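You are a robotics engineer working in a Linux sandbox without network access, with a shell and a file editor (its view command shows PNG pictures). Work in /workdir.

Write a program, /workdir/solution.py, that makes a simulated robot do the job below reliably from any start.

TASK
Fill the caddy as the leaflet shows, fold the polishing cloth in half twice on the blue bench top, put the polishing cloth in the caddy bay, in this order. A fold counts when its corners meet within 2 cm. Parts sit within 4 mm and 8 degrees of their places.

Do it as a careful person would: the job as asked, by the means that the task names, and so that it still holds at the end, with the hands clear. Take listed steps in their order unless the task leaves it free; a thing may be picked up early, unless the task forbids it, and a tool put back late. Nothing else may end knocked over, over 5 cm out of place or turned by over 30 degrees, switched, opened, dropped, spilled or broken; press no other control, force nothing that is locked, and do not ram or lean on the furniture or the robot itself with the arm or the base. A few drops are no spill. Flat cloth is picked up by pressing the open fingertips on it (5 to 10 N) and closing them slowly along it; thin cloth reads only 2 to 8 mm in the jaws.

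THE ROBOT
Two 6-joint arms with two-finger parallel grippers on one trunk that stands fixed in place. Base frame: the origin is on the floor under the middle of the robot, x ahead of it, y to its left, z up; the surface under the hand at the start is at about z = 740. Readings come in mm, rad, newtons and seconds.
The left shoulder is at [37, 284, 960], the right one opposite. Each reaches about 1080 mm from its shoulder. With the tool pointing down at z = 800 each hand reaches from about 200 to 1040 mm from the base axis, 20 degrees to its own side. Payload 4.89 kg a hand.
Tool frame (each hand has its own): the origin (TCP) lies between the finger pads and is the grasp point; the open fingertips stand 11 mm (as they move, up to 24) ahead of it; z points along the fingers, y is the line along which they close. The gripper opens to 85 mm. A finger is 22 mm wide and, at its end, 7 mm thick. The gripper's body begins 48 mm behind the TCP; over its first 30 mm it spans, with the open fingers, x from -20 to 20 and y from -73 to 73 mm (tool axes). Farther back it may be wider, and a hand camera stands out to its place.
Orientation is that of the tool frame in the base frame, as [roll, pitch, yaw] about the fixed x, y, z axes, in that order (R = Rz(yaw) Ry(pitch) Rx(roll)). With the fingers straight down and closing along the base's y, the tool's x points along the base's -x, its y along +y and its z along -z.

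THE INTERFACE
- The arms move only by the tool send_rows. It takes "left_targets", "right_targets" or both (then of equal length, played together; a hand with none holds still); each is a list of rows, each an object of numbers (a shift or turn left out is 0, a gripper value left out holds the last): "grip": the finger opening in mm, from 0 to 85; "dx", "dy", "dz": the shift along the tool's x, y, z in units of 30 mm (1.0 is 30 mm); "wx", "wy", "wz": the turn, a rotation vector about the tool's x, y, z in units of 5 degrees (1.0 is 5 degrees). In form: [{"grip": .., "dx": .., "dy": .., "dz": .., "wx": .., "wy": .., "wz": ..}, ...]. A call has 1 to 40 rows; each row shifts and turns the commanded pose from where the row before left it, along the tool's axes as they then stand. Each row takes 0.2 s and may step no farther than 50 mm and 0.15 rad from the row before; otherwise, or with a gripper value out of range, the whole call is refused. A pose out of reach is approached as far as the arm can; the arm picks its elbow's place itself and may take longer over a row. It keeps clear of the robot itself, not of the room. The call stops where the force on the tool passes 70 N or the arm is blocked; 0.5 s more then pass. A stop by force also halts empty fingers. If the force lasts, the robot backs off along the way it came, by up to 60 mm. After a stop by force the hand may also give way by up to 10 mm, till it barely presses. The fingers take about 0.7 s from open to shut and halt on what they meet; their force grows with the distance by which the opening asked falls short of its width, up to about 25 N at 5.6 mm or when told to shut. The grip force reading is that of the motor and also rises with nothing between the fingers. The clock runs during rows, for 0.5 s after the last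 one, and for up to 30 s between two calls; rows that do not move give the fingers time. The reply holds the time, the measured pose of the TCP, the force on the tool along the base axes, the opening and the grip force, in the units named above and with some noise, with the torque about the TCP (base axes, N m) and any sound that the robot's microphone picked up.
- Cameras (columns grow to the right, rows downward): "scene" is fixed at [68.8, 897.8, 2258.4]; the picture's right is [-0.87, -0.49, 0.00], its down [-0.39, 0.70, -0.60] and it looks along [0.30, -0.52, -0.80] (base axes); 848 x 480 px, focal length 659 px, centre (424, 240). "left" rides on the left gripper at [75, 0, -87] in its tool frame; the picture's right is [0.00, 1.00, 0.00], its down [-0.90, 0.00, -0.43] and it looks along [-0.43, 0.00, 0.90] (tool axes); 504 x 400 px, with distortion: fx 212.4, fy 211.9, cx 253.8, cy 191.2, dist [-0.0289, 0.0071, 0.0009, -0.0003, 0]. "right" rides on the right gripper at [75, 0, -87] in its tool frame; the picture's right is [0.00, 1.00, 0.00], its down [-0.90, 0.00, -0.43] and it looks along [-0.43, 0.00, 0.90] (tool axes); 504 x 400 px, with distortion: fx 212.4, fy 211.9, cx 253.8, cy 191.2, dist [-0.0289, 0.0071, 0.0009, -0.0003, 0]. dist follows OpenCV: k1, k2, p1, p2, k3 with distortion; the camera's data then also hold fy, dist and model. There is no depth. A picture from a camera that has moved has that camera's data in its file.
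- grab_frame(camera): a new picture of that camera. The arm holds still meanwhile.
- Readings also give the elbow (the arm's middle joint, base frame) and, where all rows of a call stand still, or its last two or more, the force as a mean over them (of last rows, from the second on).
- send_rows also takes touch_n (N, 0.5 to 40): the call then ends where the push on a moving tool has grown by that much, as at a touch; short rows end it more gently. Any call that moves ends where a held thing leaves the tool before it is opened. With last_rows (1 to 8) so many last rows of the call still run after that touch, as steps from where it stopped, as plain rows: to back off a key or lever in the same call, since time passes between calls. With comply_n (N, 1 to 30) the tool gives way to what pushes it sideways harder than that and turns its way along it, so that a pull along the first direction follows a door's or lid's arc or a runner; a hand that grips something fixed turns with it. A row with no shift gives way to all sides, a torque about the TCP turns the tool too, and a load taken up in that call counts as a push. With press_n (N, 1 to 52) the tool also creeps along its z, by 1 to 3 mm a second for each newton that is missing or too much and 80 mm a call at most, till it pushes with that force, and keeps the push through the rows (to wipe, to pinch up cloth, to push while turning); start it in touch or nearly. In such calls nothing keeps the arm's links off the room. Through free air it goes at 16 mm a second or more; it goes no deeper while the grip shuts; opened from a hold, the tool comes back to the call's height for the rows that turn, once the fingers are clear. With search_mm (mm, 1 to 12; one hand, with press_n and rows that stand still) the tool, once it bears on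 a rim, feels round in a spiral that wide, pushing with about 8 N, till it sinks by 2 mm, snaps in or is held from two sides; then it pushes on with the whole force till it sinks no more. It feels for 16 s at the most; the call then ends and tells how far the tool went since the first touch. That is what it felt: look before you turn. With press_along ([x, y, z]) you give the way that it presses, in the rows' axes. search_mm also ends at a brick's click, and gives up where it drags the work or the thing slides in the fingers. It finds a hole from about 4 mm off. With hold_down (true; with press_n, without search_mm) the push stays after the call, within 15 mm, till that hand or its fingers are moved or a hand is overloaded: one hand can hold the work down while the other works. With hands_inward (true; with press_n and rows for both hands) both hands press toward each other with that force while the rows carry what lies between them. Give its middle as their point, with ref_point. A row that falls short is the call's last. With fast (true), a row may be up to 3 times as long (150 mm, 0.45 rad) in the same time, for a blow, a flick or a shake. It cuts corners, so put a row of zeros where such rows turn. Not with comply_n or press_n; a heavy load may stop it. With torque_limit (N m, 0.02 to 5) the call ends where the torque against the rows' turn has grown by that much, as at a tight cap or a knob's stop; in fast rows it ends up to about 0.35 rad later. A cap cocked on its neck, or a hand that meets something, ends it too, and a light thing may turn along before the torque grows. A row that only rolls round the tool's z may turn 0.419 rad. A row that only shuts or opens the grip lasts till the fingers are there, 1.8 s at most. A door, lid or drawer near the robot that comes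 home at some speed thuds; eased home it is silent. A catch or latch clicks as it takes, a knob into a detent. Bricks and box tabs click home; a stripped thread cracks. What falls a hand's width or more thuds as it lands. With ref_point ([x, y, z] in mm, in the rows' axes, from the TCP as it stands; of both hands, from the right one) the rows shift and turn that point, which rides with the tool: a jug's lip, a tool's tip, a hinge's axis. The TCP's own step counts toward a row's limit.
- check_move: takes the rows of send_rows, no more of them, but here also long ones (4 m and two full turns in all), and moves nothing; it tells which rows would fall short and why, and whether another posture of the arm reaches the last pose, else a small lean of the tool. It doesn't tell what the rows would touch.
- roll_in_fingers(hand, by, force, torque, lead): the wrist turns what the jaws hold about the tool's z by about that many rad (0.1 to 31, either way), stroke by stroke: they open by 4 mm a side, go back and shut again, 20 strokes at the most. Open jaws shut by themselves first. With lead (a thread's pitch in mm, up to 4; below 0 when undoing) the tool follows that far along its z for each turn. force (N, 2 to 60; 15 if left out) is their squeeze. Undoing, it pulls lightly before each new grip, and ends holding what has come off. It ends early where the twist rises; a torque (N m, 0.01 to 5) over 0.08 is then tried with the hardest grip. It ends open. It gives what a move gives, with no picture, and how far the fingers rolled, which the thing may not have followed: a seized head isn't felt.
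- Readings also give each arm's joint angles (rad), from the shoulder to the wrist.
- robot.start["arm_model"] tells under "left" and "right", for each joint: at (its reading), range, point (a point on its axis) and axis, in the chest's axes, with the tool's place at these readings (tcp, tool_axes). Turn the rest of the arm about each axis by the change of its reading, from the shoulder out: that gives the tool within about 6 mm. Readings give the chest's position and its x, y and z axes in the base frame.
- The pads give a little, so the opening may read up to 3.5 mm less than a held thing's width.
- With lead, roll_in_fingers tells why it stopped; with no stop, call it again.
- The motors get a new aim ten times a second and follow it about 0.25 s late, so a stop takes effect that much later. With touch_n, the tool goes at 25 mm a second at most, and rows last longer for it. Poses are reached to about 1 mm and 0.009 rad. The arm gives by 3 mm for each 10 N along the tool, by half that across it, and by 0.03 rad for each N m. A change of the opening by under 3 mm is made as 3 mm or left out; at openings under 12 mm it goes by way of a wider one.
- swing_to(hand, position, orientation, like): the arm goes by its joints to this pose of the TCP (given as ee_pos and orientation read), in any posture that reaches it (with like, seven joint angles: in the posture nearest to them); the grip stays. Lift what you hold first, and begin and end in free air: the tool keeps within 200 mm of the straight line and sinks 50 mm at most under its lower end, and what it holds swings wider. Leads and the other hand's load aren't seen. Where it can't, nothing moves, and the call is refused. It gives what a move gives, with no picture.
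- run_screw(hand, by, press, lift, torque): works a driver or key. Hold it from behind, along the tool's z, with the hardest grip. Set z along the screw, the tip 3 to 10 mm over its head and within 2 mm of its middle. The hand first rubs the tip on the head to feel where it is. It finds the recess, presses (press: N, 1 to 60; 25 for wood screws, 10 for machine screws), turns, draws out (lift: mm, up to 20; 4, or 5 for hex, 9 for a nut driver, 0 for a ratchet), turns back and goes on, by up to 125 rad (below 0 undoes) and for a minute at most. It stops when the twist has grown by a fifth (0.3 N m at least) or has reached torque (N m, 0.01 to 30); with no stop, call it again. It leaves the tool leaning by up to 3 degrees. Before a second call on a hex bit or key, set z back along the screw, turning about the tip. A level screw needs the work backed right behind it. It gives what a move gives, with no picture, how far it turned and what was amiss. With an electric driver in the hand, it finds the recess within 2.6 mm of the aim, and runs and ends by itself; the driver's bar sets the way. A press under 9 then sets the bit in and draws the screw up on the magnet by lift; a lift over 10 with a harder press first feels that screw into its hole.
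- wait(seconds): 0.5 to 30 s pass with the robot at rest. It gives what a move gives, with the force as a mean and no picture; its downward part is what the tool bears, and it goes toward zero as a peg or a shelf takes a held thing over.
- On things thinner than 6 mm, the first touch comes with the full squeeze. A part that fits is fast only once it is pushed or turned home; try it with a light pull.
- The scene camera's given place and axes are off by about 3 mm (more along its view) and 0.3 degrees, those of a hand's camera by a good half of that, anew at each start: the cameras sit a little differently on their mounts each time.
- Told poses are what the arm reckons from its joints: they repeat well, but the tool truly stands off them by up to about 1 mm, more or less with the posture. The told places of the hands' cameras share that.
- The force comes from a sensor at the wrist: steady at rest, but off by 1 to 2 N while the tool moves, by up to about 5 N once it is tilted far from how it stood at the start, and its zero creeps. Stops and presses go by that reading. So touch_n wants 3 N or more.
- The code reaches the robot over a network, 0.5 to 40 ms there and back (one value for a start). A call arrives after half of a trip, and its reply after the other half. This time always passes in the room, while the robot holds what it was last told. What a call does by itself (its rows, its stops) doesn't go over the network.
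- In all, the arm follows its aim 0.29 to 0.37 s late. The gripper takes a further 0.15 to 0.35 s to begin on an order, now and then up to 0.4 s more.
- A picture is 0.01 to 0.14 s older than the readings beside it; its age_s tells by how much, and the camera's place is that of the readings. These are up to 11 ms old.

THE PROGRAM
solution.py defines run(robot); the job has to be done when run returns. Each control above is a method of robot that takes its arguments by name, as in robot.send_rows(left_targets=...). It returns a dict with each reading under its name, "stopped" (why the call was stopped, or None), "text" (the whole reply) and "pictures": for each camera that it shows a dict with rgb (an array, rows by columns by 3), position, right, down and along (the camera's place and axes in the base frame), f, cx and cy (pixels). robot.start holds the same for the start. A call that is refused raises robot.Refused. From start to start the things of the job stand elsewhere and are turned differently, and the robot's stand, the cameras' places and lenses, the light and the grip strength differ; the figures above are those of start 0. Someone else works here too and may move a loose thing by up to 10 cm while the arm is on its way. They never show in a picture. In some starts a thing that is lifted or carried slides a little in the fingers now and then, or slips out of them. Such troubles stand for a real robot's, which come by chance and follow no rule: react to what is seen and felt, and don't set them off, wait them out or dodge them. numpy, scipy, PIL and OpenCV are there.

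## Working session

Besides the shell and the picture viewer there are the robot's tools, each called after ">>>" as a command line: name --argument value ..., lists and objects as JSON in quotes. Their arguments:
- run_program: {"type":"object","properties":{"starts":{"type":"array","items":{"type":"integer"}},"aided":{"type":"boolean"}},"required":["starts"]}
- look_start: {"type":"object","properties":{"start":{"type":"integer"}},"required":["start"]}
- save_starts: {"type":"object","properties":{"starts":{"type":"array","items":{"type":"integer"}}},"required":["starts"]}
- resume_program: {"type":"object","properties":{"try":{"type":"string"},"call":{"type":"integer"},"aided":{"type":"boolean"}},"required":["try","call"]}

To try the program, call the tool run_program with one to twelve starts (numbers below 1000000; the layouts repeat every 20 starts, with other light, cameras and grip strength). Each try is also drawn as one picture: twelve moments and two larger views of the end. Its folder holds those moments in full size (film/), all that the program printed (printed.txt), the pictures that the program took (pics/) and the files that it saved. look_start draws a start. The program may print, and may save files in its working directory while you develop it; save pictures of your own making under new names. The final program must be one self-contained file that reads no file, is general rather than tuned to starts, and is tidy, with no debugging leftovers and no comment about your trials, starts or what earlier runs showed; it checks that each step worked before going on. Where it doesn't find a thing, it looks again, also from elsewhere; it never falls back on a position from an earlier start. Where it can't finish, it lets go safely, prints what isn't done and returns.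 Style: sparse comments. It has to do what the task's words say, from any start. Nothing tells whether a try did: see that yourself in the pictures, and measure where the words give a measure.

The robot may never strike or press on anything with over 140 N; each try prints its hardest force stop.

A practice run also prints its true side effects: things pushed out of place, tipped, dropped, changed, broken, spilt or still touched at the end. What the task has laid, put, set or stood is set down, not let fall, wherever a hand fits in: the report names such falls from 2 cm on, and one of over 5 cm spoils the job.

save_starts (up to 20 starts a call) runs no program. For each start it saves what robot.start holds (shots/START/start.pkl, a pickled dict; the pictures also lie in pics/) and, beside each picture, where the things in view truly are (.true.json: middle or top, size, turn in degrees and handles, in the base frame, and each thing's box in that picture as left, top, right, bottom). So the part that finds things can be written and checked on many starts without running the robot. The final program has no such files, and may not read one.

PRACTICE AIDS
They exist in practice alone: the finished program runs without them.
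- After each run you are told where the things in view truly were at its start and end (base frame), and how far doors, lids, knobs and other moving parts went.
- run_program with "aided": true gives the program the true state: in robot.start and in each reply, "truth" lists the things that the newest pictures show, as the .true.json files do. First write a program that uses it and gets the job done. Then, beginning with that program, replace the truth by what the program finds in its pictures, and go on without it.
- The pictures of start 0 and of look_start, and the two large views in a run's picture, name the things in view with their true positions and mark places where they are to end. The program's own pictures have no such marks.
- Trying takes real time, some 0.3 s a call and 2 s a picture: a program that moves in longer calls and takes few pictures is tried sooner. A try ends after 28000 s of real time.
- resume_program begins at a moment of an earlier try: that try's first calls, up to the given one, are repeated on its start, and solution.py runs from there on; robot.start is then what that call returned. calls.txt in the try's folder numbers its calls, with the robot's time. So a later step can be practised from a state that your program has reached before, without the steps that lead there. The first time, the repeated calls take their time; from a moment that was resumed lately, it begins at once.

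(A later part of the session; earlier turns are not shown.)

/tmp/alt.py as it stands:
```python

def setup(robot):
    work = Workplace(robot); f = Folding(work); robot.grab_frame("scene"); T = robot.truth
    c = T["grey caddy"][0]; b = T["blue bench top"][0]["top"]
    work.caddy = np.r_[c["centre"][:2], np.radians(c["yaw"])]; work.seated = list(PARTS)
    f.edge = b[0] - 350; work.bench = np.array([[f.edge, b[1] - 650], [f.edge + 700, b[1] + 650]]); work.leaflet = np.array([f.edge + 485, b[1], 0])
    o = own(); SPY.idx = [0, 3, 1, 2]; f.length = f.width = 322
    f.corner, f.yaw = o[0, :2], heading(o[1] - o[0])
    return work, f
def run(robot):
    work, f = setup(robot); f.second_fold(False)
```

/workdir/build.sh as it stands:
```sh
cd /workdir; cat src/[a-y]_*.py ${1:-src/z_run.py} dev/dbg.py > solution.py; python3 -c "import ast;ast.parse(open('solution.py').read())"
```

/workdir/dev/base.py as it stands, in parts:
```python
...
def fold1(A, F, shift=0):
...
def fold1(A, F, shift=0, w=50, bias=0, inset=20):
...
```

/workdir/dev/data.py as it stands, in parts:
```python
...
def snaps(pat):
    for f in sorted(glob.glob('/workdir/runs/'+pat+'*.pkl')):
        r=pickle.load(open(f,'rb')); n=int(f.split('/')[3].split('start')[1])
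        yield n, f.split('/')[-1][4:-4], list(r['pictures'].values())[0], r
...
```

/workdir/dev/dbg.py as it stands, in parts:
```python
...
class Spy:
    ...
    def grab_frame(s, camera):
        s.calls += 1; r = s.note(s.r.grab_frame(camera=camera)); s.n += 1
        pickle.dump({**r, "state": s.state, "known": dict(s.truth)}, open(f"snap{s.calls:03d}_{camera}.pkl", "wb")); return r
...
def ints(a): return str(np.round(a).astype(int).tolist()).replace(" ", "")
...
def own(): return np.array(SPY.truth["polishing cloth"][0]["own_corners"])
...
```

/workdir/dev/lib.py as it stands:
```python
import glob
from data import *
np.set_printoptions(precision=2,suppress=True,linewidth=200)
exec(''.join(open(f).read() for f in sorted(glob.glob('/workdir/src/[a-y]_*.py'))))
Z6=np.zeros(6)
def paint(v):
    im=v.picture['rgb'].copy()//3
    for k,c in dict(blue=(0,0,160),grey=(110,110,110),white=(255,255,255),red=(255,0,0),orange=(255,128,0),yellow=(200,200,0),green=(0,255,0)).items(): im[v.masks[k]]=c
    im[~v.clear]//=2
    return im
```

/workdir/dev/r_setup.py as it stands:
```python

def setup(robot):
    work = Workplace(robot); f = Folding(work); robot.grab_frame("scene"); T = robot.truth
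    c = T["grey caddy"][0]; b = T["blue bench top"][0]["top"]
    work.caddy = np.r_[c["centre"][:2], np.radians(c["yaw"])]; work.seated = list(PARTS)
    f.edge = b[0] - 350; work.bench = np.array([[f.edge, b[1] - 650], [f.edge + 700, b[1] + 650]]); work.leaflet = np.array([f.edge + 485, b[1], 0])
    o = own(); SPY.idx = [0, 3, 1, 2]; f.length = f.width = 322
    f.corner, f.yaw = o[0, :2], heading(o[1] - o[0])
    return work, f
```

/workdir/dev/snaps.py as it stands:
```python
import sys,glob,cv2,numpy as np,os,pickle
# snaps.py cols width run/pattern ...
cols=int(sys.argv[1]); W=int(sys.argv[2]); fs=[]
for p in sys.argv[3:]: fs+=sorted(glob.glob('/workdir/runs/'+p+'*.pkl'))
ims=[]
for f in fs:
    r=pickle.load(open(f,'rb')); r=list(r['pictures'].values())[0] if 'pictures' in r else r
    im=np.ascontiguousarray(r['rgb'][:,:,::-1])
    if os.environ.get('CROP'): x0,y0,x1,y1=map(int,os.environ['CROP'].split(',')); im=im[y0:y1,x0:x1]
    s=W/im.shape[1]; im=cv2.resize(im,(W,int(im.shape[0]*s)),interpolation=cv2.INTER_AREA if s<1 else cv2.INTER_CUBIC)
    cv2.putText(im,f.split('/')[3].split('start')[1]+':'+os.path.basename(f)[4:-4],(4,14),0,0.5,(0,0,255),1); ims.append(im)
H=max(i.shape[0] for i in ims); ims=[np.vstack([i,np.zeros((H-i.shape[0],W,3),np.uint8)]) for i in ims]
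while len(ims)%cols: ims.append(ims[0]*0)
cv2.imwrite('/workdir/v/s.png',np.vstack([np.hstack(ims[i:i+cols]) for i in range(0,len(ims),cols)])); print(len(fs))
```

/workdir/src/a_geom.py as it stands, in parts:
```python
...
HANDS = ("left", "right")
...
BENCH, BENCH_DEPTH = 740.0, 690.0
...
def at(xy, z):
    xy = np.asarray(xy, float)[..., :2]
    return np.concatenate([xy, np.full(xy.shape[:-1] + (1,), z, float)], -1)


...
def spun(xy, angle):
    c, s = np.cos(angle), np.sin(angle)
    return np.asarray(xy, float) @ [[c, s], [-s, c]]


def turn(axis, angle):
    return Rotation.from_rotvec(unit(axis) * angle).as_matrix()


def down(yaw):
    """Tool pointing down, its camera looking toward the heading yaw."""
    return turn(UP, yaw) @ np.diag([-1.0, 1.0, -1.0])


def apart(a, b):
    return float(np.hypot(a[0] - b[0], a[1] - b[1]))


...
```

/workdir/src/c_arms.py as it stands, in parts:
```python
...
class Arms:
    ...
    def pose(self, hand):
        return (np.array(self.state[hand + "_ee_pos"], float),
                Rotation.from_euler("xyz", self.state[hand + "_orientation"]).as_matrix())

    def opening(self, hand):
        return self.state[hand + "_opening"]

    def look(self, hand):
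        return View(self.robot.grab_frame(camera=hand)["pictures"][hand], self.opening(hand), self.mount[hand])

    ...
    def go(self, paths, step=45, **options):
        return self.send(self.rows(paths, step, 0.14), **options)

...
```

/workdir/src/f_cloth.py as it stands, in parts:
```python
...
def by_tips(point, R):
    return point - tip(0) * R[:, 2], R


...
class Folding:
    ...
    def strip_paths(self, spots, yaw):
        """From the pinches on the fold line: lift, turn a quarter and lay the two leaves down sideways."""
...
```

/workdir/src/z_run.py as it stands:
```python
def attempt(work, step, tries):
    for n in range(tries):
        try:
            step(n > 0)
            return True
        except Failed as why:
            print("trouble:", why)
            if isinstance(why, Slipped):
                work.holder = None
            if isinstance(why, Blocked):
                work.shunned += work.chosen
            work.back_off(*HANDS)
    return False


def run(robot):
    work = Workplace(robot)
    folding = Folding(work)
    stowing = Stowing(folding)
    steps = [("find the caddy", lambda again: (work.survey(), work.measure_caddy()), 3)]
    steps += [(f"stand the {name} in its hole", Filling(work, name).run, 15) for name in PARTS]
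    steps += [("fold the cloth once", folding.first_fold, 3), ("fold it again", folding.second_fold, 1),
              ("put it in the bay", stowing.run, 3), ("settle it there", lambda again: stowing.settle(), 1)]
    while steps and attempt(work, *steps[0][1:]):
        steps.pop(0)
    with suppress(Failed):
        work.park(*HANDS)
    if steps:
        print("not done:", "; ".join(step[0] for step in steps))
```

>>> run_program --starts '[49,55,56,57,58,47,42,59]' --aided true

```text
start 49: the program ran to its end; ended at 358 s after 138 calls; force stops 0; side effects: none; picture: runs/037_start49/film.png
truly, at the start (base frame, mm): grey caddy middle [482.0, -293.0, 755.0], turned -84.0 degrees; polish bottle middle [691.0, -334.0, 789.0], turned 14.0 degrees; felt dauber middle [458.0, 277.0, 772.0], turned -20.0 degrees; felt dauber middle [711.0, 218.0, 772.0], turned 33.0 degrees; hole gauge middle [719.0, -419.0, 771.0], turned 155.0 degrees; polishing cloth middle [602.0, 13.0, 741.0], its own corners [[479.0, 202.0, 741.0], [417.0, -110.0, 741.0], [724.0, -170.0, 741.0], [790.0, 135.0, 742.0]], 99% lying open; blue bench top top [670.0, -50.0, 740.0], turned 90.0 degrees; caddy bay top [450.0, -296.0, 744.0], turned 96.0 degrees
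truly, at the end (base frame, mm): grey caddy middle [482.0, -293.0, 755.0], turned -84.0 degrees; polish bottle middle [575.0, -206.0, 793.0], turned 35.0 degrees; felt dauber middle [580.0, -264.0, 776.0], turned -9.0 degrees; felt dauber middle [586.0, -316.0, 776.0], turned -50.0 degrees; hole gauge middle [591.0, -365.0, 775.0], turned 161.0 degrees; polishing cloth middle [456.0, -308.0, 748.0], its own corners [[544.0, -373.0, 757.0], [538.0, -358.0, 747.0], [537.0, -355.0, 745.0], [545.0, -359.0, 752.0]], 27% lying open; blue bench top top [670.0, -50.0, 740.0], turned 90.0 degrees; caddy bay top [450.0, -296.0, 744.0], turned 96.0 degrees
[23] follow 0.78 0.27 [-0.4 -0.5] 
[103] fold1 [296.  30.] -0.15 near [3,16] far [-1,8] hem [-2,18,-14]
[111] laid far moved [1,2] o2.8 jaw [[-5,1,-27],[-15,1,-23]]
[113] fold2  a[3,5,1,-1] b[-19,4,-3,3] z[14,8,2,1] S 26 top 772.0
[117] stow plan 0.79 0.50 70.00 1 
[128] scooped4 31 o5.6 jaw [[-6,-2,-40],[5,-1,-35],[7,1,-23],[12,2,-15]]
[137] bay [-82.5 -81.7] [103.3  88.6] a[10,8,1,-1] b[-15,-1,-1,1] z[17,12,7,5] S 23 top 774.0

start 55: the program ran to its end; ended at 362 s after 147 calls; force stops 0; side effects: none; picture: runs/037_start55/film.png
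truly, at the start (base frame, mm): grey caddy middle [553.0, -351.0, 755.0], turned -168.0 degrees; polish bottle middle [747.0, -467.0, 789.0], turned 37.0 degrees; felt dauber middle [650.0, 377.0, 772.0], turned 98.0 degrees; felt dauber middle [632.0, 256.0, 772.0], turned -25.0 degrees; hole gauge middle [739.0, -238.0, 771.0], turned -180.0 degrees; polishing cloth middle [652.0, 11.0, 741.0], its own corners [[532.0, 202.0, 741.0], [464.0, -109.0, 741.0], [772.0, -174.0, 741.0], [840.0, 131.0, 742.0]], 100% lying open; blue bench top top [720.0, -50.0, 740.0], turned 90.0 degrees; caddy bay top [546.0, -320.0, 744.0], turned 12.0 degrees
truly, at the end (base frame, mm): grey caddy middle [553.0, -351.0, 755.0], turned -168.0 degrees; polish bottle middle [650.0, -433.0, 793.0], turned 4.0 degrees; felt dauber middle [594.0, -445.0, 776.0], turned 112.0 degrees; felt dauber middle [541.0, -458.0, 776.0], turned -18.0 degrees; hole gauge middle [494.0, -467.0, 775.0], turned 178.0 degrees; polishing cloth middle [537.0, -338.0, 747.0], its own corners [[475.0, -424.0, 748.0], [475.0, -420.0, 746.0], [480.0, -419.0, 745.0], [474.0, -418.0, 751.0]], 26% lying open; blue bench top top [720.0, -50.0, 740.0], turned 90.0 degrees; caddy bay top [546.0, -320.0, 744.0], turned 12.0 degrees
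[113] fold1 [344.  30.] -0.15 near [0,6] far [-1,7] hem [0,-3,-10]
[121] laid far moved [5,-5] o2.8 jaw [[0,0,-33],[-9,1,-25]]
[123] fold2  a[4,0,1,-1] b[-1,3,-3,3] z[4,6,3,1] S 7 top 756.0
[127] stow plan 0.79 0.50 70.00 -1 
[138] scooped4 27 o3.9 jaw [[5,0,-42],[7,2,-43],[6,-1,-35],[-1,-2,-28]]
[146] bay [-74.4 -69.5] [93.1 99.4] a[-2,-4,-2,2] b[-5,1,-1,1] z[8,11,6,5] S 9 top 759.0

start 56: the program ran to its end; ended at 349 s after 147 calls; force stops 0; side effects: none; picture: runs/037_start56/film.png
truly, at the start (base frame, mm): grey caddy middle [561.0, -356.0, 755.0], turned -3.0 degrees; polish bottle middle [503.0, -107.0, 789.0], turned -19.0 degrees; felt dauber middle [612.0, 391.0, 772.0], turned 128.0 degrees; felt dauber middle [504.0, 393.0, 772.0], turned 145.0 degrees; hole gauge middle [758.0, -285.0, 771.0], turned -74.0 degrees; polishing cloth middle [571.0, 113.0, 741.0], its own corners [[443.0, 298.0, 741.0], [389.0, -15.0, 741.0], [698.0, -67.0, 741.0], [754.0, 241.0, 742.0]], 99% lying open; blue bench top top [670.0, 50.0, 740.0], turned 90.0 degrees; caddy bay top [559.0, -388.0, 744.0], turned 177.0 degrees; leaflet middle [900.0, 87.0, 873.0], turned -91.0 degrees
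truly, at the end (base frame, mm): grey caddy middle [560.0, -355.0, 755.0], turned -3.0 degrees; polish bottle middle [487.0, -250.0, 793.0], turned -97.0 degrees; felt dauber middle [545.0, -253.0, 776.0], turned 125.0 degrees; felt dauber middle [599.0, -256.0, 776.0], turned 142.0 degrees; polishing cloth middle [565.0, -375.0, 747.0], its own corners [[648.0, -311.0, 749.0], [652.0, -317.0, 746.0], [649.0, -318.0, 745.0], [645.0, -315.0, 752.0]], 27% lying open
[112] fold1 [294.  30.] -0.15 near [0,10] far [-1,7] hem [-1,-5,-12]
[120] laid far moved [6,-6] o2.4 jaw [[-1,0,-31],[-12,1,-21]]
[122] fold2  a[7,3,0,0] b[1,8,-3,3] z[5,7,3,1] S 12 top 757.0
[126] stow plan 0.79 0.50 70.00 1 
[137] scooped4 27 o4.5 jaw [[-3,-1,-33],[-5,-2,-33],[-11,0,-29],[-6,1,-22]]
[146] bay [-83.8 -77.4] [ 88.6 100.3] a[-3,-6,1,-1] b[6,2,1,-1] z[9,12,6,5] S 9 top 760.0

start 57: the program ran to its end; ended at 343 s after 138 calls; force stops 0; side effects: none; picture: runs/037_start57/film.png
truly, at the start (base frame, mm): grey caddy middle [449.0, -342.0, 755.0], turned -79.0 degrees; polish bottle middle [678.0, -412.0, 789.0], turned -29.0 degrees; felt dauber middle [630.0, 234.0, 772.0], turned 22.0 degrees; felt dauber middle [702.0, 299.0, 772.0], turned -156.0 degrees; hole gauge middle [697.0, -192.0, 771.0], turned -159.0 degrees; polishing cloth middle [525.0, -1.0, 741.0], its own corners [[404.0, 188.0, 741.0], [338.0, -123.0, 741.0], [646.0, -185.0, 741.0], [712.0, 120.0, 742.0]], 99% lying open; blue bench top top [620.0, -50.0, 740.0], turned 90.0 degrees; caddy bay top [417.0, -348.0, 744.0], turned 101.0 degrees; leaflet middle [844.0, -67.0, 873.0], turned -93.0 degrees
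truly, at the end (base frame, mm): grey caddy middle [449.0, -342.0, 755.0], turned -79.0 degrees; polish bottle middle [533.0, -247.0, 793.0], turned 12.0 degrees; felt dauber middle [544.0, -303.0, 776.0], turned 2.0 degrees; felt dauber middle [554.0, -357.0, 776.0], turned 131.0 degrees; hole gauge middle [563.0, -404.0, 775.0], turned -163.0 degrees; polishing cloth middle [429.0, -348.0, 747.0], its own corners [[512.0, -415.0, 748.0], [508.0, -415.0, 747.0], [506.0, -413.0, 745.0], [507.0, -415.0, 750.0]], 26% lying open; blue bench top top [620.0, -50.0, 740.0], turned 90.0 degrees; caddy bay top [417.0, -348.0, 744.0], turned 101.0 degrees
[103] fold1 [244.5  30. ] -0.15 near [1,5] far [0,8] hem [-2,-6,-11]
[111] laid far moved [6,0] o3.2 jaw [[0,-1,-31],[-8,0,-25]]
[113] fold2  a[2,-2,1,-1] b[-6,1,-4,4] z[4,6,3,1] S 10 top 756.0
[117] stow plan 0.79 0.50 70.00 1 
[128] scooped4 32 o4.4 jaw [[-4,0,-35],[-6,-1,-36],[-3,1,-30],[3,2,-24]]
[137] bay [-86.4 -76.2] [83.2 96.4] a[5,0,1,-1] b[0,-1,-1,1] z[8,10,7,5] S 7 top 760.0

start 58: the program ran to its end; ended at 407 s after 166 calls; force stops 0; side effects: none; picture: runs/037_start58/film.png
truly, at the start (base frame, mm): grey caddy middle [505.0, -315.0, 755.0], turned -84.0 degrees; polish bottle middle [834.0, -279.0, 789.0], turned -164.0 degrees; felt dauber middle [590.0, 316.0, 772.0], turned 87.0 degrees; felt dauber middle [669.0, 411.0, 772.0], turned 136.0 degrees; hole gauge middle [723.0, -240.0, 771.0], turned 107.0 degrees; polishing cloth middle [564.0, 31.0, 741.0], its own corners [[447.0, 224.0, 741.0], [374.0, -86.0, 741.0], [681.0, -156.0, 741.0], [754.0, 148.0, 742.0]], 99% lying open; blue bench top top [670.0, 0.0, 740.0], turned 90.0 degrees; caddy bay top [473.0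, -318.0, 744.0], turned 96.0 degrees; leaflet middle [889.0, 101.0, 873.0], turned -87.0 degrees
truly, at the end (base frame, mm): grey caddy middle [505.0, -312.0, 755.0], turned -84.0 degrees; polish bottle middle [596.0, -223.0, 793.0], turned -128.0 degrees; felt dauber middle [603.0, -279.0, 776.0], turned -2.0 degrees; felt dauber middle [609.0, -335.0, 776.0], turned 63.0 degrees; hole gauge middle [614.0, -384.0, 775.0], turned 113.0 degrees; polishing cloth middle [487.0, -320.0, 747.0], its own corners [[563.0, -390.0, 748.0], [560.0, -396.0, 747.0], [560.0, -391.0, 745.0], [560.0, -388.0, 750.0]], 27% lying open; blue bench top top [670.0, 0.0, 740.0], turned 90.0 degrees; caddy bay top [472.0, -315.0, 744.0], turned 96.0 degrees
trouble: left the tool @71 r[472,280,923]
[131] fold1 [294.5  30. ] -0.15 near [1,5] far [0,8] hem [0,-6,-7]
[139] laid far moved [7,-2] o2.7 jaw [[-1,0,-28],[-9,2,-22]]
[141] fold2  a[2,-2,0,0] b[-3,5,-4,4] z[4,6,3,1] S 10 top 755.0
[145] stow plan 0.79 0.50 70.00 1 
[156] scooped4 26 o6.0 jaw [[-4,-2,-32],[-3,-3,-30],[-6,1,-29],[1,1,-23]]
[165] bay [-82.1 -74.2] [89.7 99.6] a[3,-1,0,0] b[4,5,-2,2] z[8,10,7,5] S 9 top 760.0

start 47: the program ran to its end; ended at 373 s after 152 calls; force stops 0; side effects: none; picture: runs/037_start47/film.png
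truly, at the start (base frame, mm): grey caddy middle [599.0, -231.0, 755.0], turned -62.0 degrees; polish bottle middle [901.0, -98.0, 789.0], turned 137.0 degrees; felt dauber middle [763.0, 364.0, 772.0], turned -79.0 degrees; felt dauber middle [840.0, 361.0, 772.0], turned -126.0 degrees; hole gauge middle [797.0, -82.0, 771.0], turned -82.0 degrees; polishing cloth middle [644.0, 174.0, 741.0], its own corners [[528.0, 367.0, 741.0], [454.0, 58.0, 741.0], [759.0, -14.0, 741.0], [835.0, 290.0, 742.0]], 99% lying open; blue bench top top [770.0, 100.0, 740.0], turned 90.0 degrees; caddy bay top [570.0, -247.0, 744.0], turned 118.0 degrees
truly, at the end (base frame, mm): grey caddy middle [599.0, -231.0, 755.0], turned -62.0 degrees; polish bottle middle [652.0, -117.0, 793.0], turned 150.0 degrees; felt dauber middle [678.0, -168.0, 776.0], turned -141.0 degrees; felt dauber middle [703.0, -216.0, 776.0], turned 172.0 degrees; hole gauge middle [726.0, -258.0, 775.0], turned -85.0 degrees; polishing cloth middle [587.0, -245.0, 747.0], its own corners [[683.0, -285.0, 748.0], [683.0, -287.0, 747.0], [681.0, -286.0, 745.0], [681.0, -288.0, 750.0]], 27% lying open; blue bench top top [770.0, 100.0, 740.0], turned 90.0 degrees; caddy bay top [570.0, -247.0, 744.0], turned 118.0 degrees
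[117] fold1 [394.  80.] -0.15 near [0,6] far [-2,6] hem [0,-3,-8]
[125] laid far moved [6,-4] o3.1 jaw [[5,-1,-35],[-3,0,-28]]
[127] fold2  a[-1,-6,1,-1] b[-3,1,-3,3] z[4,7,3,1] S 9 top 757.0
[131] stow plan 0.79 0.50 120.00 1 
[142] scooped4 24 o5.7 jaw [[-7,0,-34],[-8,-1,-37],[-6,1,-31],[0,2,-26]]
[151] bay [-83.3 -72.4] [ 88.2 100.3] a[1,-1,1,-1] b[2,-2,0,0] z[8,10,7,5] S 5 top 759.0

start 42: the program ran to its end; ended at 445 s after 167 calls; force stops 0; side effects: none; picture: runs/037_start42/film.png
truly, at the start (base frame, mm): grey caddy middle [754.0, -399.0, 755.0], turned 88.0 degrees; polish bottle middle [827.0, -137.0, 789.0], turned 21.0 degrees; felt dauber middle [794.0, 311.0, 772.0], turned 8.0 degrees; felt dauber middle [867.0, 311.0, 772.0], turned 19.0 degrees; hole gauge middle [715.0, -220.0, 771.0], turned -31.0 degrees; polishing cloth middle [750.0, 79.0, 741.0], its own corners [[620.0, 263.0, 741.0], [569.0, -51.0, 741.0], [879.0, -100.0, 741.0], [932.0, 209.0, 742.0]], 99% lying open; blue bench top top [820.0, 50.0, 740.0], turned 90.0 degrees; caddy bay top [786.0, -401.0, 744.0], turned -92.0 degrees
truly, at the end (base frame, mm): grey caddy middle [755.0, -400.0, 755.0], turned 85.0 degrees; polish bottle middle [648.0, -469.0, 793.0], turned 49.0 degrees; felt dauber middle [654.0, -413.0, 776.0], turned 96.0 degrees; felt dauber middle [658.0, -357.0, 776.0], turned 105.0 degrees; hole gauge middle [662.0, -310.0, 775.0], turned -36.0 degrees; polishing cloth middle [773.0, -382.0, 748.0], its own corners [[709.0, -296.0, 748.0], [714.0, -302.0, 746.0], [715.0, -305.0, 745.0], [713.0, -296.0, 754.0]], 26% lying open; blue bench top top [820.0, 50.0, 740.0], turned 90.0 degrees; caddy bay top [787.0, -403.0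, 744.0], turned -95.0 degrees
trouble: left the tool @46 r[617,-159,885]
[132] fold1 [445.5  30. ] -0.15 near [2,3] far [0,5] hem [0,-10,-6]
[140] laid far moved [-1,-4] o2.8 jaw [[0,-1,-27],[-5,1,-24]]
[142] fold2  a[9,7,0,0] b[-5,-1,-3,3] z[4,6,3,1] S 12 top 761.0
[146] stow plan 0.79 0.50 70.00 1 
[157] scooped4 24 o5.2 jaw [[-11,1,-48],[-13,-1,-50],[-11,1,-37],[-5,2,-30]]
[166] bay [-69.  -72.8] [106.  100.8] a[-6,-2,-1,1] b[7,7,1,-1] z[8,14,6,5] S 13 top 762.0

start 59: the program ran to its end; ended at 387 s after 147 calls; force stops 0; side effects: none; picture: runs/037_start59/film.png
truly, at the start (base frame, mm): grey caddy middle [564.0, -167.0, 755.0], turned -99.0 degrees; polish bottle middle [844.0, -149.0, 789.0], turned -124.0 degrees; felt dauber middle [785.0, 316.0, 772.0], turned -121.0 degrees; felt dauber middle [568.0, 418.0, 772.0], turned 7.0 degrees; hole gauge middle [760.0, -97.0, 771.0], turned -125.0 degrees; polishing cloth middle [566.0, 143.0, 741.0], its own corners [[446.0, 333.0, 741.0], [379.0, 22.0, 741.0], [686.0, -42.0, 741.0], [754.0, 263.0, 742.0]], 99% lying open; blue bench top top [720.0, 100.0, 740.0], turned 90.0 degrees; caddy bay top [532.0, -162.0, 744.0], turned 81.0 degrees
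truly, at the end (base frame, mm): grey caddy middle [566.0, -160.0, 755.0], turned -100.0 degrees; polish bottle middle [678.0, -99.0, 793.0], turned -134.0 degrees; felt dauber middle [669.0, -157.0, 776.0], turned -43.0 degrees; felt dauber middle [660.0, -210.0, 776.0], turned 88.0 degrees; hole gauge middle [653.0, -258.0, 775.0], turned -44.0 degrees; polishing cloth middle [550.0, -165.0, 747.0], its own corners [[603.0, -255.0, 747.0], [605.0, -251.0, 746.0], [607.0, -248.0, 745.0], [597.0, -255.0, 750.0]], 27% lying open; blue bench top top [720.0, 100.0, 740.0], turned 90.0 degrees; caddy bay top [534.0, -155.0, 744.0], turned 80.0 degrees
[90] follow 0.94 0.02 [2.3 6.4] 
[113] fold1 [344. 105.] -0.15 near [0,6] far [-1,6] hem [0,-6,-8]
[121] laid far moved [7,-2] o2.9 jaw [[3,-1,-30],[-5,1,-23]]
[123] fold2  a[0,-3,0,0] b[-7,0,-3,3] z[4,6,3,1] S 10 top 756.0
[127] stow plan 0.79 0.50 145.00 -1 
[138] scooped4 30 o5.5 jaw [[3,0,-40],[5,2,-42],[0,-1,-36],[-6,-2,-31]]
[146] bay [-79.5 -66.8] [ 88.5 101.2] a[-2,-8,-1,1] b[-6,-7,-2,2] z[7,10,6,5] S 13 top 760.0
```

```bash
cd /workdir; ls runs/037_start49/*.pkl | tail -9; sed -n 92,104p runs/037_start49/calls.txt;  python3 dev/snaps.py 3 504 037_start49/snap091 037_start49/snap092 037_start49/snap105 037_start49/snap116 037_start56/snap114 037_start55/snap115
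```

```text
runs/037_start49/snap085_left.pkl
runs/037_start49/snap087_left.pkl
runs/037_start49/snap091_left.pkl
runs/037_start49/snap092_right.pkl
runs/037_start49/snap105_right.pkl
runs/037_start49/snap116_right.pkl
runs/037_start49/snap125_right.pkl
runs/037_start49/snap132_right.pkl
runs/037_start49/snap137_right.pkl
92 191.9 s grab_frame
93 192.8 s send_rows
94 194.4 s send_rows
95 195.9 s send_rows
96 197.4 s send_rows
97 213.6 s send_rows
98 215.3 s send_rows
99 216.5 s send_rows
100 224.4 s send_rows
101 228.9 s send_rows
102 230.3 s send_rows
103 233.7 s send_rows
104 237.6 s send_rows
6
```

View /workdir/v/s.png

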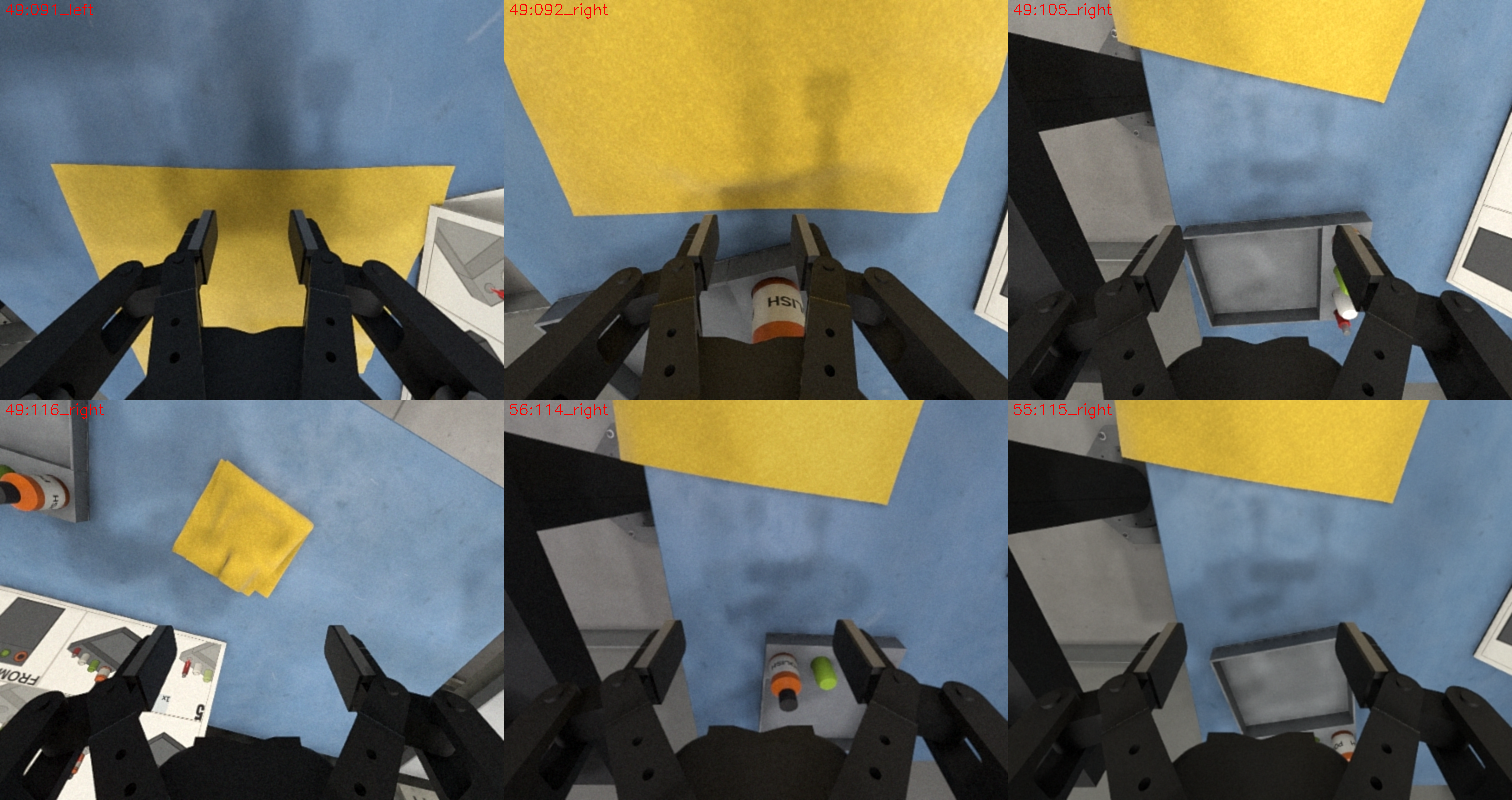

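```bash
cd /workdir/dev; python3 - <<'EOF'
from lib import *
import re
for d in sorted(glob.glob('/workdir/runs/03[0167]_start*'))+sorted(glob.glob('/workdir/runs/029_start*')):
    m=re.search(r'\[(\d+)\] fold1.*(near.*)',open(d+'/printed.txt').read())
    if not m: continue
    c=int(m[1]); t=[float(l.split()[1]) for l in open(d+'/calls.txt') if l[0].isdigit()]
    for n,name,p,r in snaps(d.split('/')[-1]+f'/snap{c+2:03d}'):
        o=np.array(r['known']['polishing cloth'][0]['own_corners']); L=r['state']['left_ee_pos']
        print(d[14:],r['state']['left_opening'],r['state']['left_grip_force'],round(apart(o[0],L)),round(apart(o[3],L)),np.round(np.diff(t[c-10:c-4]),1))
EOF
```

```text
030_start26 2.5 32.6 144 137 [1.4 1.6 5.  1.8 1.1]
030_start27 2.3 34.9 140 137 [ 1.5  1.5 16.4  1.7  1. ]
030_start53 2.2 26.4 143 136 [1.4 5.9 1.9 1.6 1. ]
031_start20 2.4 26.9 141 136 [ 1.5  1.5 10.5  1.7  1.1]
031_start22 2.3 40.0 142 137 [ 1.5  1.5 16.3  1.7  1.1]
031_start26 2.5 32.9 140 136 [ 1.5  1.5 11.3  1.7  1.1]
031_start32 2.3 31.2 144 137 [1.5 1.4 9.1 1.6 1.1]
031_start39 2.3 36.9 142 136 [1.6 1.4 6.6 1.7 1. ]
031_start41 2.3 21.4 143 137 [ 1.5 11.5  6.1  1.7  1.2]
036_start43 2.4 36.0 145 139 [1.5 1.5 4.3 1.7 1.1]
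036_start44 2.4 42.8 140 135 [ 1.4  1.4 26.   1.6  1. ]
036_start45 2.3 32.0 143 139 [ 1.5 10.5  1.7  1.7  1.1]
036_start48 2.4 44.0 142 138 [1.4 1.4 9.8 1.6 1. ]
036_start50 2.4 30.6 144 138 [ 1.5  1.4 11.2  1.6  1. ]
036_start51 2.4 29.3 142 137 [1.5 1.4 4.4 1.6 1. ]
036_start54 2.6 21.9 143 137 [1.5 1.5 6.5 1.7 1. ]
037_start42 2.8 3.0 145 142 [1.6 1.5 8.8 1.7 1.3]
037_start47 2.3 31.9 143 137 [1.5 1.5 8.9 1.7 1.1]
037_start49 2.4 34.0 128 112 [ 1.5  1.5 16.2  1.7  1.2]
037_start55 2.5 36.2 140 134 [ 1.5 10.1  1.7  1.7  1.1]
037_start56 2.4 29.6 144 133 [1.5 1.5 4.4 1.6 1. ]
037_start57 2.4 29.0 143 137 [1.5 1.5 6.7 1.6 1.1]
037_start58 2.4 18.8 144 139 [1.5 1.5 4.4 1.7 1.1]
037_start59 2.5 38.7 144 138 [ 1.5  1.4 14.7  1.6  1. ]
029_start26 2.5 33.0 142 136 [1.5 1.5 7.3 1.7 1.1]
029_start39 2.3 36.9 142 136 [ 1.5  1.5 10.   1.6  1.1]
029_start41 2.3 21.5 144 140 [1.6 1.5 6.5 1.7 1.1]
029_start53 3.0 4.4 144 141 [1.4 1.5 9.4 1.6 1. ]
```

```bash
cd /workdir; cat > dev/r_lay.py <<'EOF'
def run(robot):
    work, f = setup(robot); arms = work.arms
    f.corner, f.yaw, f.length, f.width = np.array([296., 30]), -0.15, 319, 319
    spots = {h: arms.pose(h)[0][:2] for h in HANDS}
    _, lay, leave = f.strip_paths(spots, f.yaw)
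    def show():
        arms.look("left"); arms.look("right"); robot.grab_frame("scene"); o = own()[[0, 3, 1, 2]]; L = arms.pose("left")[0]
        print(ints(np.c_[spun(o[:, :2] - L[:2], -f.yaw), o[:, 2] - 740]), ints(L), [arms.opening(h) for h in HANDS])
    show()
    for k in range(4):
        arms.go({h: lay[h][k:k + 1] for h in HANDS}, step=15); show()
EOF
cat dev/r_setup.py dev/r_lay.py > /tmp/alt.py; sh build.sh /tmp/alt.py
```

```text
(no output)
```

>>> resume_program --try "037_start49" --call 100 --aided true

```text
start 49: the program ran to its end; ended at 232 s after 20 calls; force stops 0; side effects: pk cloth is still touched; picture: runs/038_start49/film.png
truly, at the start (base frame, mm): grey caddy middle [482.0, -293.0, 755.0], turned -84.0 degrees; polish bottle middle [691.0, -334.0, 789.0], turned 14.0 degrees; felt dauber middle [458.0, 277.0, 772.0], turned -20.0 degrees; felt dauber middle [711.0, 218.0, 772.0], turned 33.0 degrees; hole gauge middle [719.0, -419.0, 771.0], turned 155.0 degrees; polishing cloth middle [602.0, 13.0, 741.0], its own corners [[479.0, 202.0, 741.0], [417.0, -110.0, 741.0], [724.0, -170.0, 741.0], [790.0, 135.0, 742.0]], 99% lying open; blue bench top top [670.0, -50.0, 740.0], turned 90.0 degrees; caddy bay top [450.0, -296.0, 744.0], turned 96.0 degrees
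truly, at the end (base frame, mm): grey caddy middle [482.0, -293.0, 755.0], turned -84.0 degrees; polish bottle middle [575.0, -206.0, 793.0], turned 35.0 degrees; felt dauber middle [580.0, -264.0, 776.0], turned -9.0 degrees; felt dauber middle [586.0, -316.0, 776.0], turned -50.0 degrees; hole gauge middle [591.0, -365.0, 775.0], turned 161.0 degrees; polishing cloth middle [463.0, 77.0, 742.0], its own corners [[294.0, 31.0, 732.0], [605.0, -27.0, 743.0], [604.0, -19.0, 741.0], [297.0, 45.0, 732.0]], 49% lying open; blue bench top top [670.0, -50.0, 740.0], turned 90.0 degrees; caddy bay top [450.0, -296.0, 744.0], turned 96.0 degrees; leaflet middle [858.0, -100.0, 873.0], turned -85.0 degrees
[[-24,-11,16],[-21,5,21],[294,-2,18],[294,-1,18]] [311,-14,924] [2.4, 2.4]
[[-24,-6,-1],[-23,11,4],[293,-5,1],[291,-1,1]] [313,-13,906] [2.4, 2.4]
[[-25,-49,-4],[-23,-36,-3],[293,-56,2],[291,-47,1]] [322,47,886] [2.4, 2.4]
[[-25,-109,-8],[-23,-95,-8],[292,-112,3],[290,-105,1]] [332,116,832] [2.4, 2.4]
[[-25,-135,-8],[-24,-121,-8],[291,-146,3],[289,-138,1]] [339,161,771] [2.4, 2.4]
```

```bash
cd /workdir; CROP=60,0,444,260 python3 dev/snaps.py 5 310 '038_start49/snap*left' '038_start49/snap*right'
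```

```text
10
```

View /workdir/v/s.png

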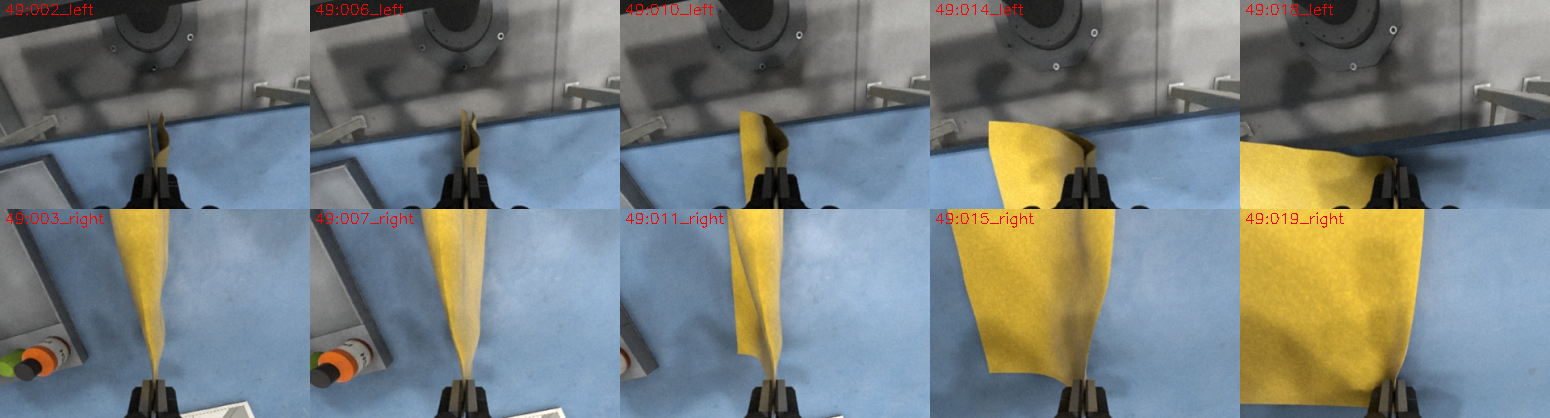

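```bash
cd /workdir; cat > dev/r_lay.py <<'EOF'
BASE = ((0, 142), (60, 122), (130, 67), (175, 7))
VARIANTS = {"base": dict(), "inside": dict(inside=45), "drag": dict(path=((-40, 142), (20, 122), (90, 67), (135, 12), (175, 7))),
  "closer": dict(gap=-5), "wider": dict(gap=3), "taut": dict(path=((-40, 142), (35, 122), (120, 67), (160, 30), (175, 7))), "base2": dict()}
def run(robot):
    work, f = setup(robot); arms = work.arms
    a, b = spun(X, -0.15), spun(Y, -0.15); R = down(-0.15)
    top = {h: arms.pose(h) for h in HANDS}
    def show(tag):
        arms.look("left"); o = own()[[0, 3, 1, 2]]; L = arms.pose("left")[0]
        print(tag, ints(spun(o[:, :2] - L[:2], 0.15)[:, 1]), ints(o[:, 2] - 740), "F", round(float(arms.state["left_force"][:2] @ a), 1), end=" ")
    for name, v in VARIANTS.items():
        off = {h: (v.get("inside", 0) + (h == "right") * v.get("gap", 0)) * a for h in HANDS}
        path = v.get("path", BASE); path = [(path[0][0], 160), *path]
        lay = {h: [by_tips(at(top[h][0][:2] + off[h] + s * b, BENCH + z), R) for s, z in path] for h in HANDS}
        arms.go({h: lay[h][:1] for h in HANDS}, step=10); show(name)
        arms.go(lay, step=15); show("->")
        if "inside" in v: arms.go({h: [(lay[h][-1][0] - at(off[h], 0), R)] for h in HANDS}, step=10); show("->")
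        arms.go({h: [(lay[h][-1][0] + at(-70 * b, 130), R), top[h]] for h in HANDS}, step=15); print()
EOF
cat dev/r_setup.py dev/r_lay.py > /tmp/alt.py; sh build.sh /tmp/alt.py
```

```text
(no output)
```

>>> resume_program --try "037_start49" --call 100 --aided true

```text
start 49: the program ran to its end; ended at 301 s after 38 calls; force stops 0; side effects: pk cloth is still touched; picture: runs/039_start49/film.png
truly, at the start (base frame, mm): grey caddy middle [482.0, -293.0, 755.0], turned -84.0 degrees; polish bottle middle [691.0, -334.0, 789.0], turned 14.0 degrees; felt dauber middle [458.0, 277.0, 772.0], turned -20.0 degrees; felt dauber middle [711.0, 218.0, 772.0], turned 33.0 degrees; hole gauge middle [719.0, -419.0, 771.0], turned 155.0 degrees; polishing cloth middle [602.0, 13.0, 741.0], its own corners [[479.0, 202.0, 741.0], [417.0, -110.0, 741.0], [724.0, -170.0, 741.0], [790.0, 135.0, 742.0]], 99% lying open; blue bench top top [670.0, -50.0, 740.0], turned 90.0 degrees; caddy bay top [450.0, -296.0, 744.0], turned 96.0 degrees
truly, at the end (base frame, mm): grey caddy middle [482.0, -293.0, 755.0], turned -84.0 degrees; polish bottle middle [575.0, -206.0, 793.0], turned 35.0 degrees; felt dauber middle [580.0, -264.0, 776.0], turned -9.0 degrees; felt dauber middle [586.0, -316.0, 776.0], turned -50.0 degrees; hole gauge middle [591.0, -365.0, 775.0], turned 161.0 degrees; polishing cloth middle [445.0, -34.0, 828.0], its own corners [[289.0, -4.0, 756.0], [604.0, -49.0, 757.0], [602.0, -47.0, 757.0], [290.0, 0.0, 758.0]], 10% lying open; blue bench top top [670.0, -50.0, 740.0], turned 90.0 degrees; caddy bay top [450.0, -296.0, 744.0], turned 96.0 degrees; leaflet middle [858.0, -100.0, 873.0], turned -85.0 degrees
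base [-9,6,-5,-3] [16,21,16,16] F -0.3 -> [-137,-123,-144,-137] [-11,-10,3,1] F -0.3 
inside [0,5,0,2] [17,20,17,17] F -0.8 -> [-137,-126,-146,-139] [1,1,3,1] F -0.5 -> [-137,-122,-142,-135] [-7,-6,3,1] F 0.3 
drag [4,7,8,9] [17,19,17,17] F -0.7 -> [-141,-131,-147,-142] [-10,-12,3,1] F -1.4 
closer [9,12,1,5] [17,20,17,18] F -0.8 -> [-140,-128,-145,-139] [-15,-18,3,1] F -1.0 
wider [5,8,8,10] [16,19,17,16] F -0.2 -> [-141,-129,-146,-137] [-7,-9,3,1] F -0.1 
taut [7,9,6,7] [16,18,17,17] F -0.5 -> [-140,-128,-145,-137] [-11,-13,3,1] F -0.5 
base2 [7,10,8,9] [17,19,17,17] F -1.2 -> [-142,-129,-147,-138] [-10,-13,3,1] F -0.5
```

>>> resume_program --try "037_start56" --call 109 --aided true

```text
start 56: the program ran to its end; ended at 296 s after 38 calls; force stops 0; side effects: pk cloth is still touched; picture: runs/040_start56/film.png
truly, at the start (base frame, mm): grey caddy middle [561.0, -356.0, 755.0], turned -3.0 degrees; polish bottle middle [503.0, -107.0, 789.0], turned -19.0 degrees; felt dauber middle [612.0, 391.0, 772.0], turned 128.0 degrees; felt dauber middle [504.0, 393.0, 772.0], turned 145.0 degrees; hole gauge middle [758.0, -285.0, 771.0], turned -74.0 degrees; polishing cloth middle [571.0, 113.0, 741.0], its own corners [[443.0, 298.0, 741.0], [389.0, -15.0, 741.0], [698.0, -67.0, 741.0], [754.0, 241.0, 742.0]], 99% lying open; blue bench top top [670.0, 50.0, 740.0], turned 90.0 degrees; caddy bay top [559.0, -388.0, 744.0], turned 177.0 degrees; leaflet middle [900.0, 87.0, 873.0], turned -91.0 degrees
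truly, at the end (base frame, mm): grey caddy middle [560.0, -355.0, 755.0], turned -3.0 degrees; polish bottle middle [487.0, -250.0, 793.0], turned -97.0 degrees; felt dauber middle [545.0, -253.0, 776.0], turned 125.0 degrees; felt dauber middle [599.0, -256.0, 776.0], turned 142.0 degrees; hole gauge middle [649.0, -258.0, 775.0], turned -77.0 degrees; polishing cloth middle [443.0, -33.0, 829.0], its own corners [[287.0, -3.0, 755.0], [602.0, -51.0, 759.0], [600.0, -49.0, 759.0], [287.0, 0.0, 755.0]], 9% lying open; blue bench top top [670.0, 50.0, 740.0], turned 90.0 degrees; caddy bay top [559.0, -387.0, 744.0], turned 177.0 degrees; leaflet middle [900.0, 87.0, 873.0], turned -91.0 degrees
base [2,6,2,5] [18,18,16,16] F -0.5 -> [-142,-132,-145,-137] [-15,-17,3,1] F -0.3 
inside [2,9,6,7] [17,17,17,17] F -0.6 -> [-142,-133,-142,-136] [2,1,3,1] F -0.6 -> [-142,-132,-142,-134] [-10,-12,3,1] F 0.2 
drag [1,7,5,6] [16,17,17,16] F -0.4 -> [-142,-133,-144,-137] [-12,-14,3,1] F -0.6 
closer [7,11,12,12] [18,18,16,17] F 0.0 -> [-142,-132,-140,-134] [-15,-22,3,1] F -0.4 
wider [7,10,12,13] [16,17,18,17] F 0.1 -> [-143,-131,-145,-135] [-10,-13,3,1] F -0.2 
taut [5,9,6,7] [16,17,17,17] F -0.5 -> [-142,-130,-144,-134] [-12,-15,3,1] F -0.3 
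base2 [5,9,13,15] [16,17,17,17] F 0.3 -> [-142,-132,-143,-133] [-11,-14,3,1] F -0.3
```

```bash
cd /workdir; python3 - <<'EOF'
s=open('dev/r_lay.py').read()
i=s.index('VARIANTS'); j=s.index('def run')
s=s[:i]+'''P2 = ((-20, 142), (40, 122), (110, 67), (150, 16), (175, 10))
VARIANTS = {"7/0": dict(lean=(.7, 0), path=P2), "7/5": dict(lean=(.7, .5), path=P2), "7/25": dict(lean=(.7, .25), path=P2), "9/7": dict(lean=(.85, .7), path=P2),
 "high": dict(lean=(.7, 0), path=P2[:3] + ((150, 30), (175, 22)))}
'''+s[j:]
s=s.replace("BENCH + z), R) for s, z in path]","BENCH + z), turn(at(-a, 0), v['lean'][h == 'right'] * np.interp(z, [30, 142], [1, 0])) @ R) for s, z in path]")
s=s.replace('L = arms.pose("left")[0]','L = arms.pose("left"); L = L[0] + 24 * L[1][:, 2]')
open('dev/r_lay.py','w').write(s)
EOF
cat dev/r_setup.py dev/r_lay.py > /tmp/alt.py; sh build.sh /tmp/alt.py
```

```text
(no output)
```

>>> resume_program --try "037_start49" --call 100 --aided true

```text
start 49: the program ran to its end; ended at 280 s after 26 calls; force stops 0; side effects: pk cloth is still touched; picture: runs/041_start49/film.png
truly, at the start (base frame, mm): grey caddy middle [482.0, -293.0, 755.0], turned -84.0 degrees; polish bottle middle [691.0, -334.0, 789.0], turned 14.0 degrees; felt dauber middle [458.0, 277.0, 772.0], turned -20.0 degrees; felt dauber middle [711.0, 218.0, 772.0], turned 33.0 degrees; hole gauge middle [719.0, -419.0, 771.0], turned 155.0 degrees; polishing cloth middle [602.0, 13.0, 741.0], its own corners [[479.0, 202.0, 741.0], [417.0, -110.0, 741.0], [724.0, -170.0, 741.0], [790.0, 135.0, 742.0]], 99% lying open; blue bench top top [670.0, -50.0, 740.0], turned 90.0 degrees; caddy bay top [450.0, -296.0, 744.0], turned 96.0 degrees
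truly, at the end (base frame, mm): grey caddy middle [482.0, -293.0, 755.0], turned -84.0 degrees; polish bottle middle [575.0, -206.0, 793.0], turned 35.0 degrees; felt dauber middle [580.0, -264.0, 776.0], turned -9.0 degrees; felt dauber middle [586.0, -316.0, 776.0], turned -50.0 degrees; hole gauge middle [591.0, -365.0, 775.0], turned 161.0 degrees; polishing cloth middle [446.0, -33.0, 829.0], its own corners [[286.0, -22.0, 756.0], [602.0, -62.0, 758.0], [601.0, -59.0, 758.0], [290.0, -4.0, 758.0]], 10% lying open; blue bench top top [670.0, -50.0, 740.0], turned 90.0 degrees; caddy bay top [450.0, -296.0, 744.0], turned 96.0 degrees; leaflet middle [858.0, -100.0, 873.0], turned -85.0 degrees
7/0 [-9,10,-2,0] [16,21,16,16] F -0.4 -> [-142,-137,-145,-138] [-9,-11,2,1] F -0.1 
7/5 [5,13,4,5] [16,20,17,17] F -0.4 -> [-142,-135,-147,-145] [-10,-14,3,1] F -1.4 
7/25 [2,9,1,4] [16,19,17,16] F -0.5 -> [-142,-136,-146,-143] [-10,-13,3,1] F -1.1 
9/7 [1,9,3,6] [16,19,17,16] F -0.6 -> [-143,-138,-145,-142] [-8,-11,3,1] F -1.1 
high [4,7,0,3] [17,19,18,17] F -0.4 -> [-139,-132,-142,-137] [-6,-10,3,1] F -0.8
```

>>> resume_program --try "037_start56" --call 109 --aided true

```text
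start 56: the program ran to its end; ended at 276 s after 26 calls; force stops 0; side effects: pk cloth is still touched; picture: runs/042_start56/film.png
truly, at the start (base frame, mm): grey caddy middle [561.0, -356.0, 755.0], turned -3.0 degrees; polish bottle middle [503.0, -107.0, 789.0], turned -19.0 degrees; felt dauber middle [612.0, 391.0, 772.0], turned 128.0 degrees; felt dauber middle [504.0, 393.0, 772.0], turned 145.0 degrees; hole gauge middle [758.0, -285.0, 771.0], turned -74.0 degrees; polishing cloth middle [571.0, 113.0, 741.0], its own corners [[443.0, 298.0, 741.0], [389.0, -15.0, 741.0], [698.0, -67.0, 741.0], [754.0, 241.0, 742.0]], 99% lying open; blue bench top top [670.0, 50.0, 740.0], turned 90.0 degrees; caddy bay top [559.0, -388.0, 744.0], turned 177.0 degrees; leaflet middle [900.0, 87.0, 873.0], turned -91.0 degrees
truly, at the end (base frame, mm): grey caddy middle [560.0, -355.0, 755.0], turned -3.0 degrees; polish bottle middle [487.0, -250.0, 793.0], turned -97.0 degrees; felt dauber middle [545.0, -253.0, 776.0], turned 125.0 degrees; felt dauber middle [599.0, -256.0, 776.0], turned 142.0 degrees; hole gauge middle [649.0, -258.0, 775.0], turned -77.0 degrees; polishing cloth middle [441.0, -38.0, 830.0], its own corners [[282.0, -30.0, 757.0], [598.0, -65.0, 759.0], [597.0, -62.0, 758.0], [284.0, -14.0, 755.0]], 11% lying open; blue bench top top [670.0, 50.0, 740.0], turned 90.0 degrees; caddy bay top [559.0, -387.0, 744.0], turned 177.0 degrees; leaflet middle [900.0, 87.0, 873.0], turned -91.0 degrees
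7/0 [1,5,1,3] [18,18,16,16] F -0.2 -> [-142,-141,-143,-136] [-13,-15,2,1] F -0.3 
7/5 [-9,-1,-1,1] [17,17,16,16] F -0.1 -> [-142,-140,-142,-140] [-15,-20,3,1] F -0.3 
7/25 [-10,1,-2,0] [17,17,18,16] F -0.2 -> [-142,-141,-143,-140] [-12,-16,3,1] F -0.3 
9/7 [-15,-2,3,6] [18,17,17,16] F 0.2 -> [-142,-140,-142,-140] [-15,-21,3,1] F -0.3 
high [-11,0,-5,-2] [17,17,19,17] F -0.4 -> [-140,-136,-139,-134] [-10,-14,3,1] F 0.4
```

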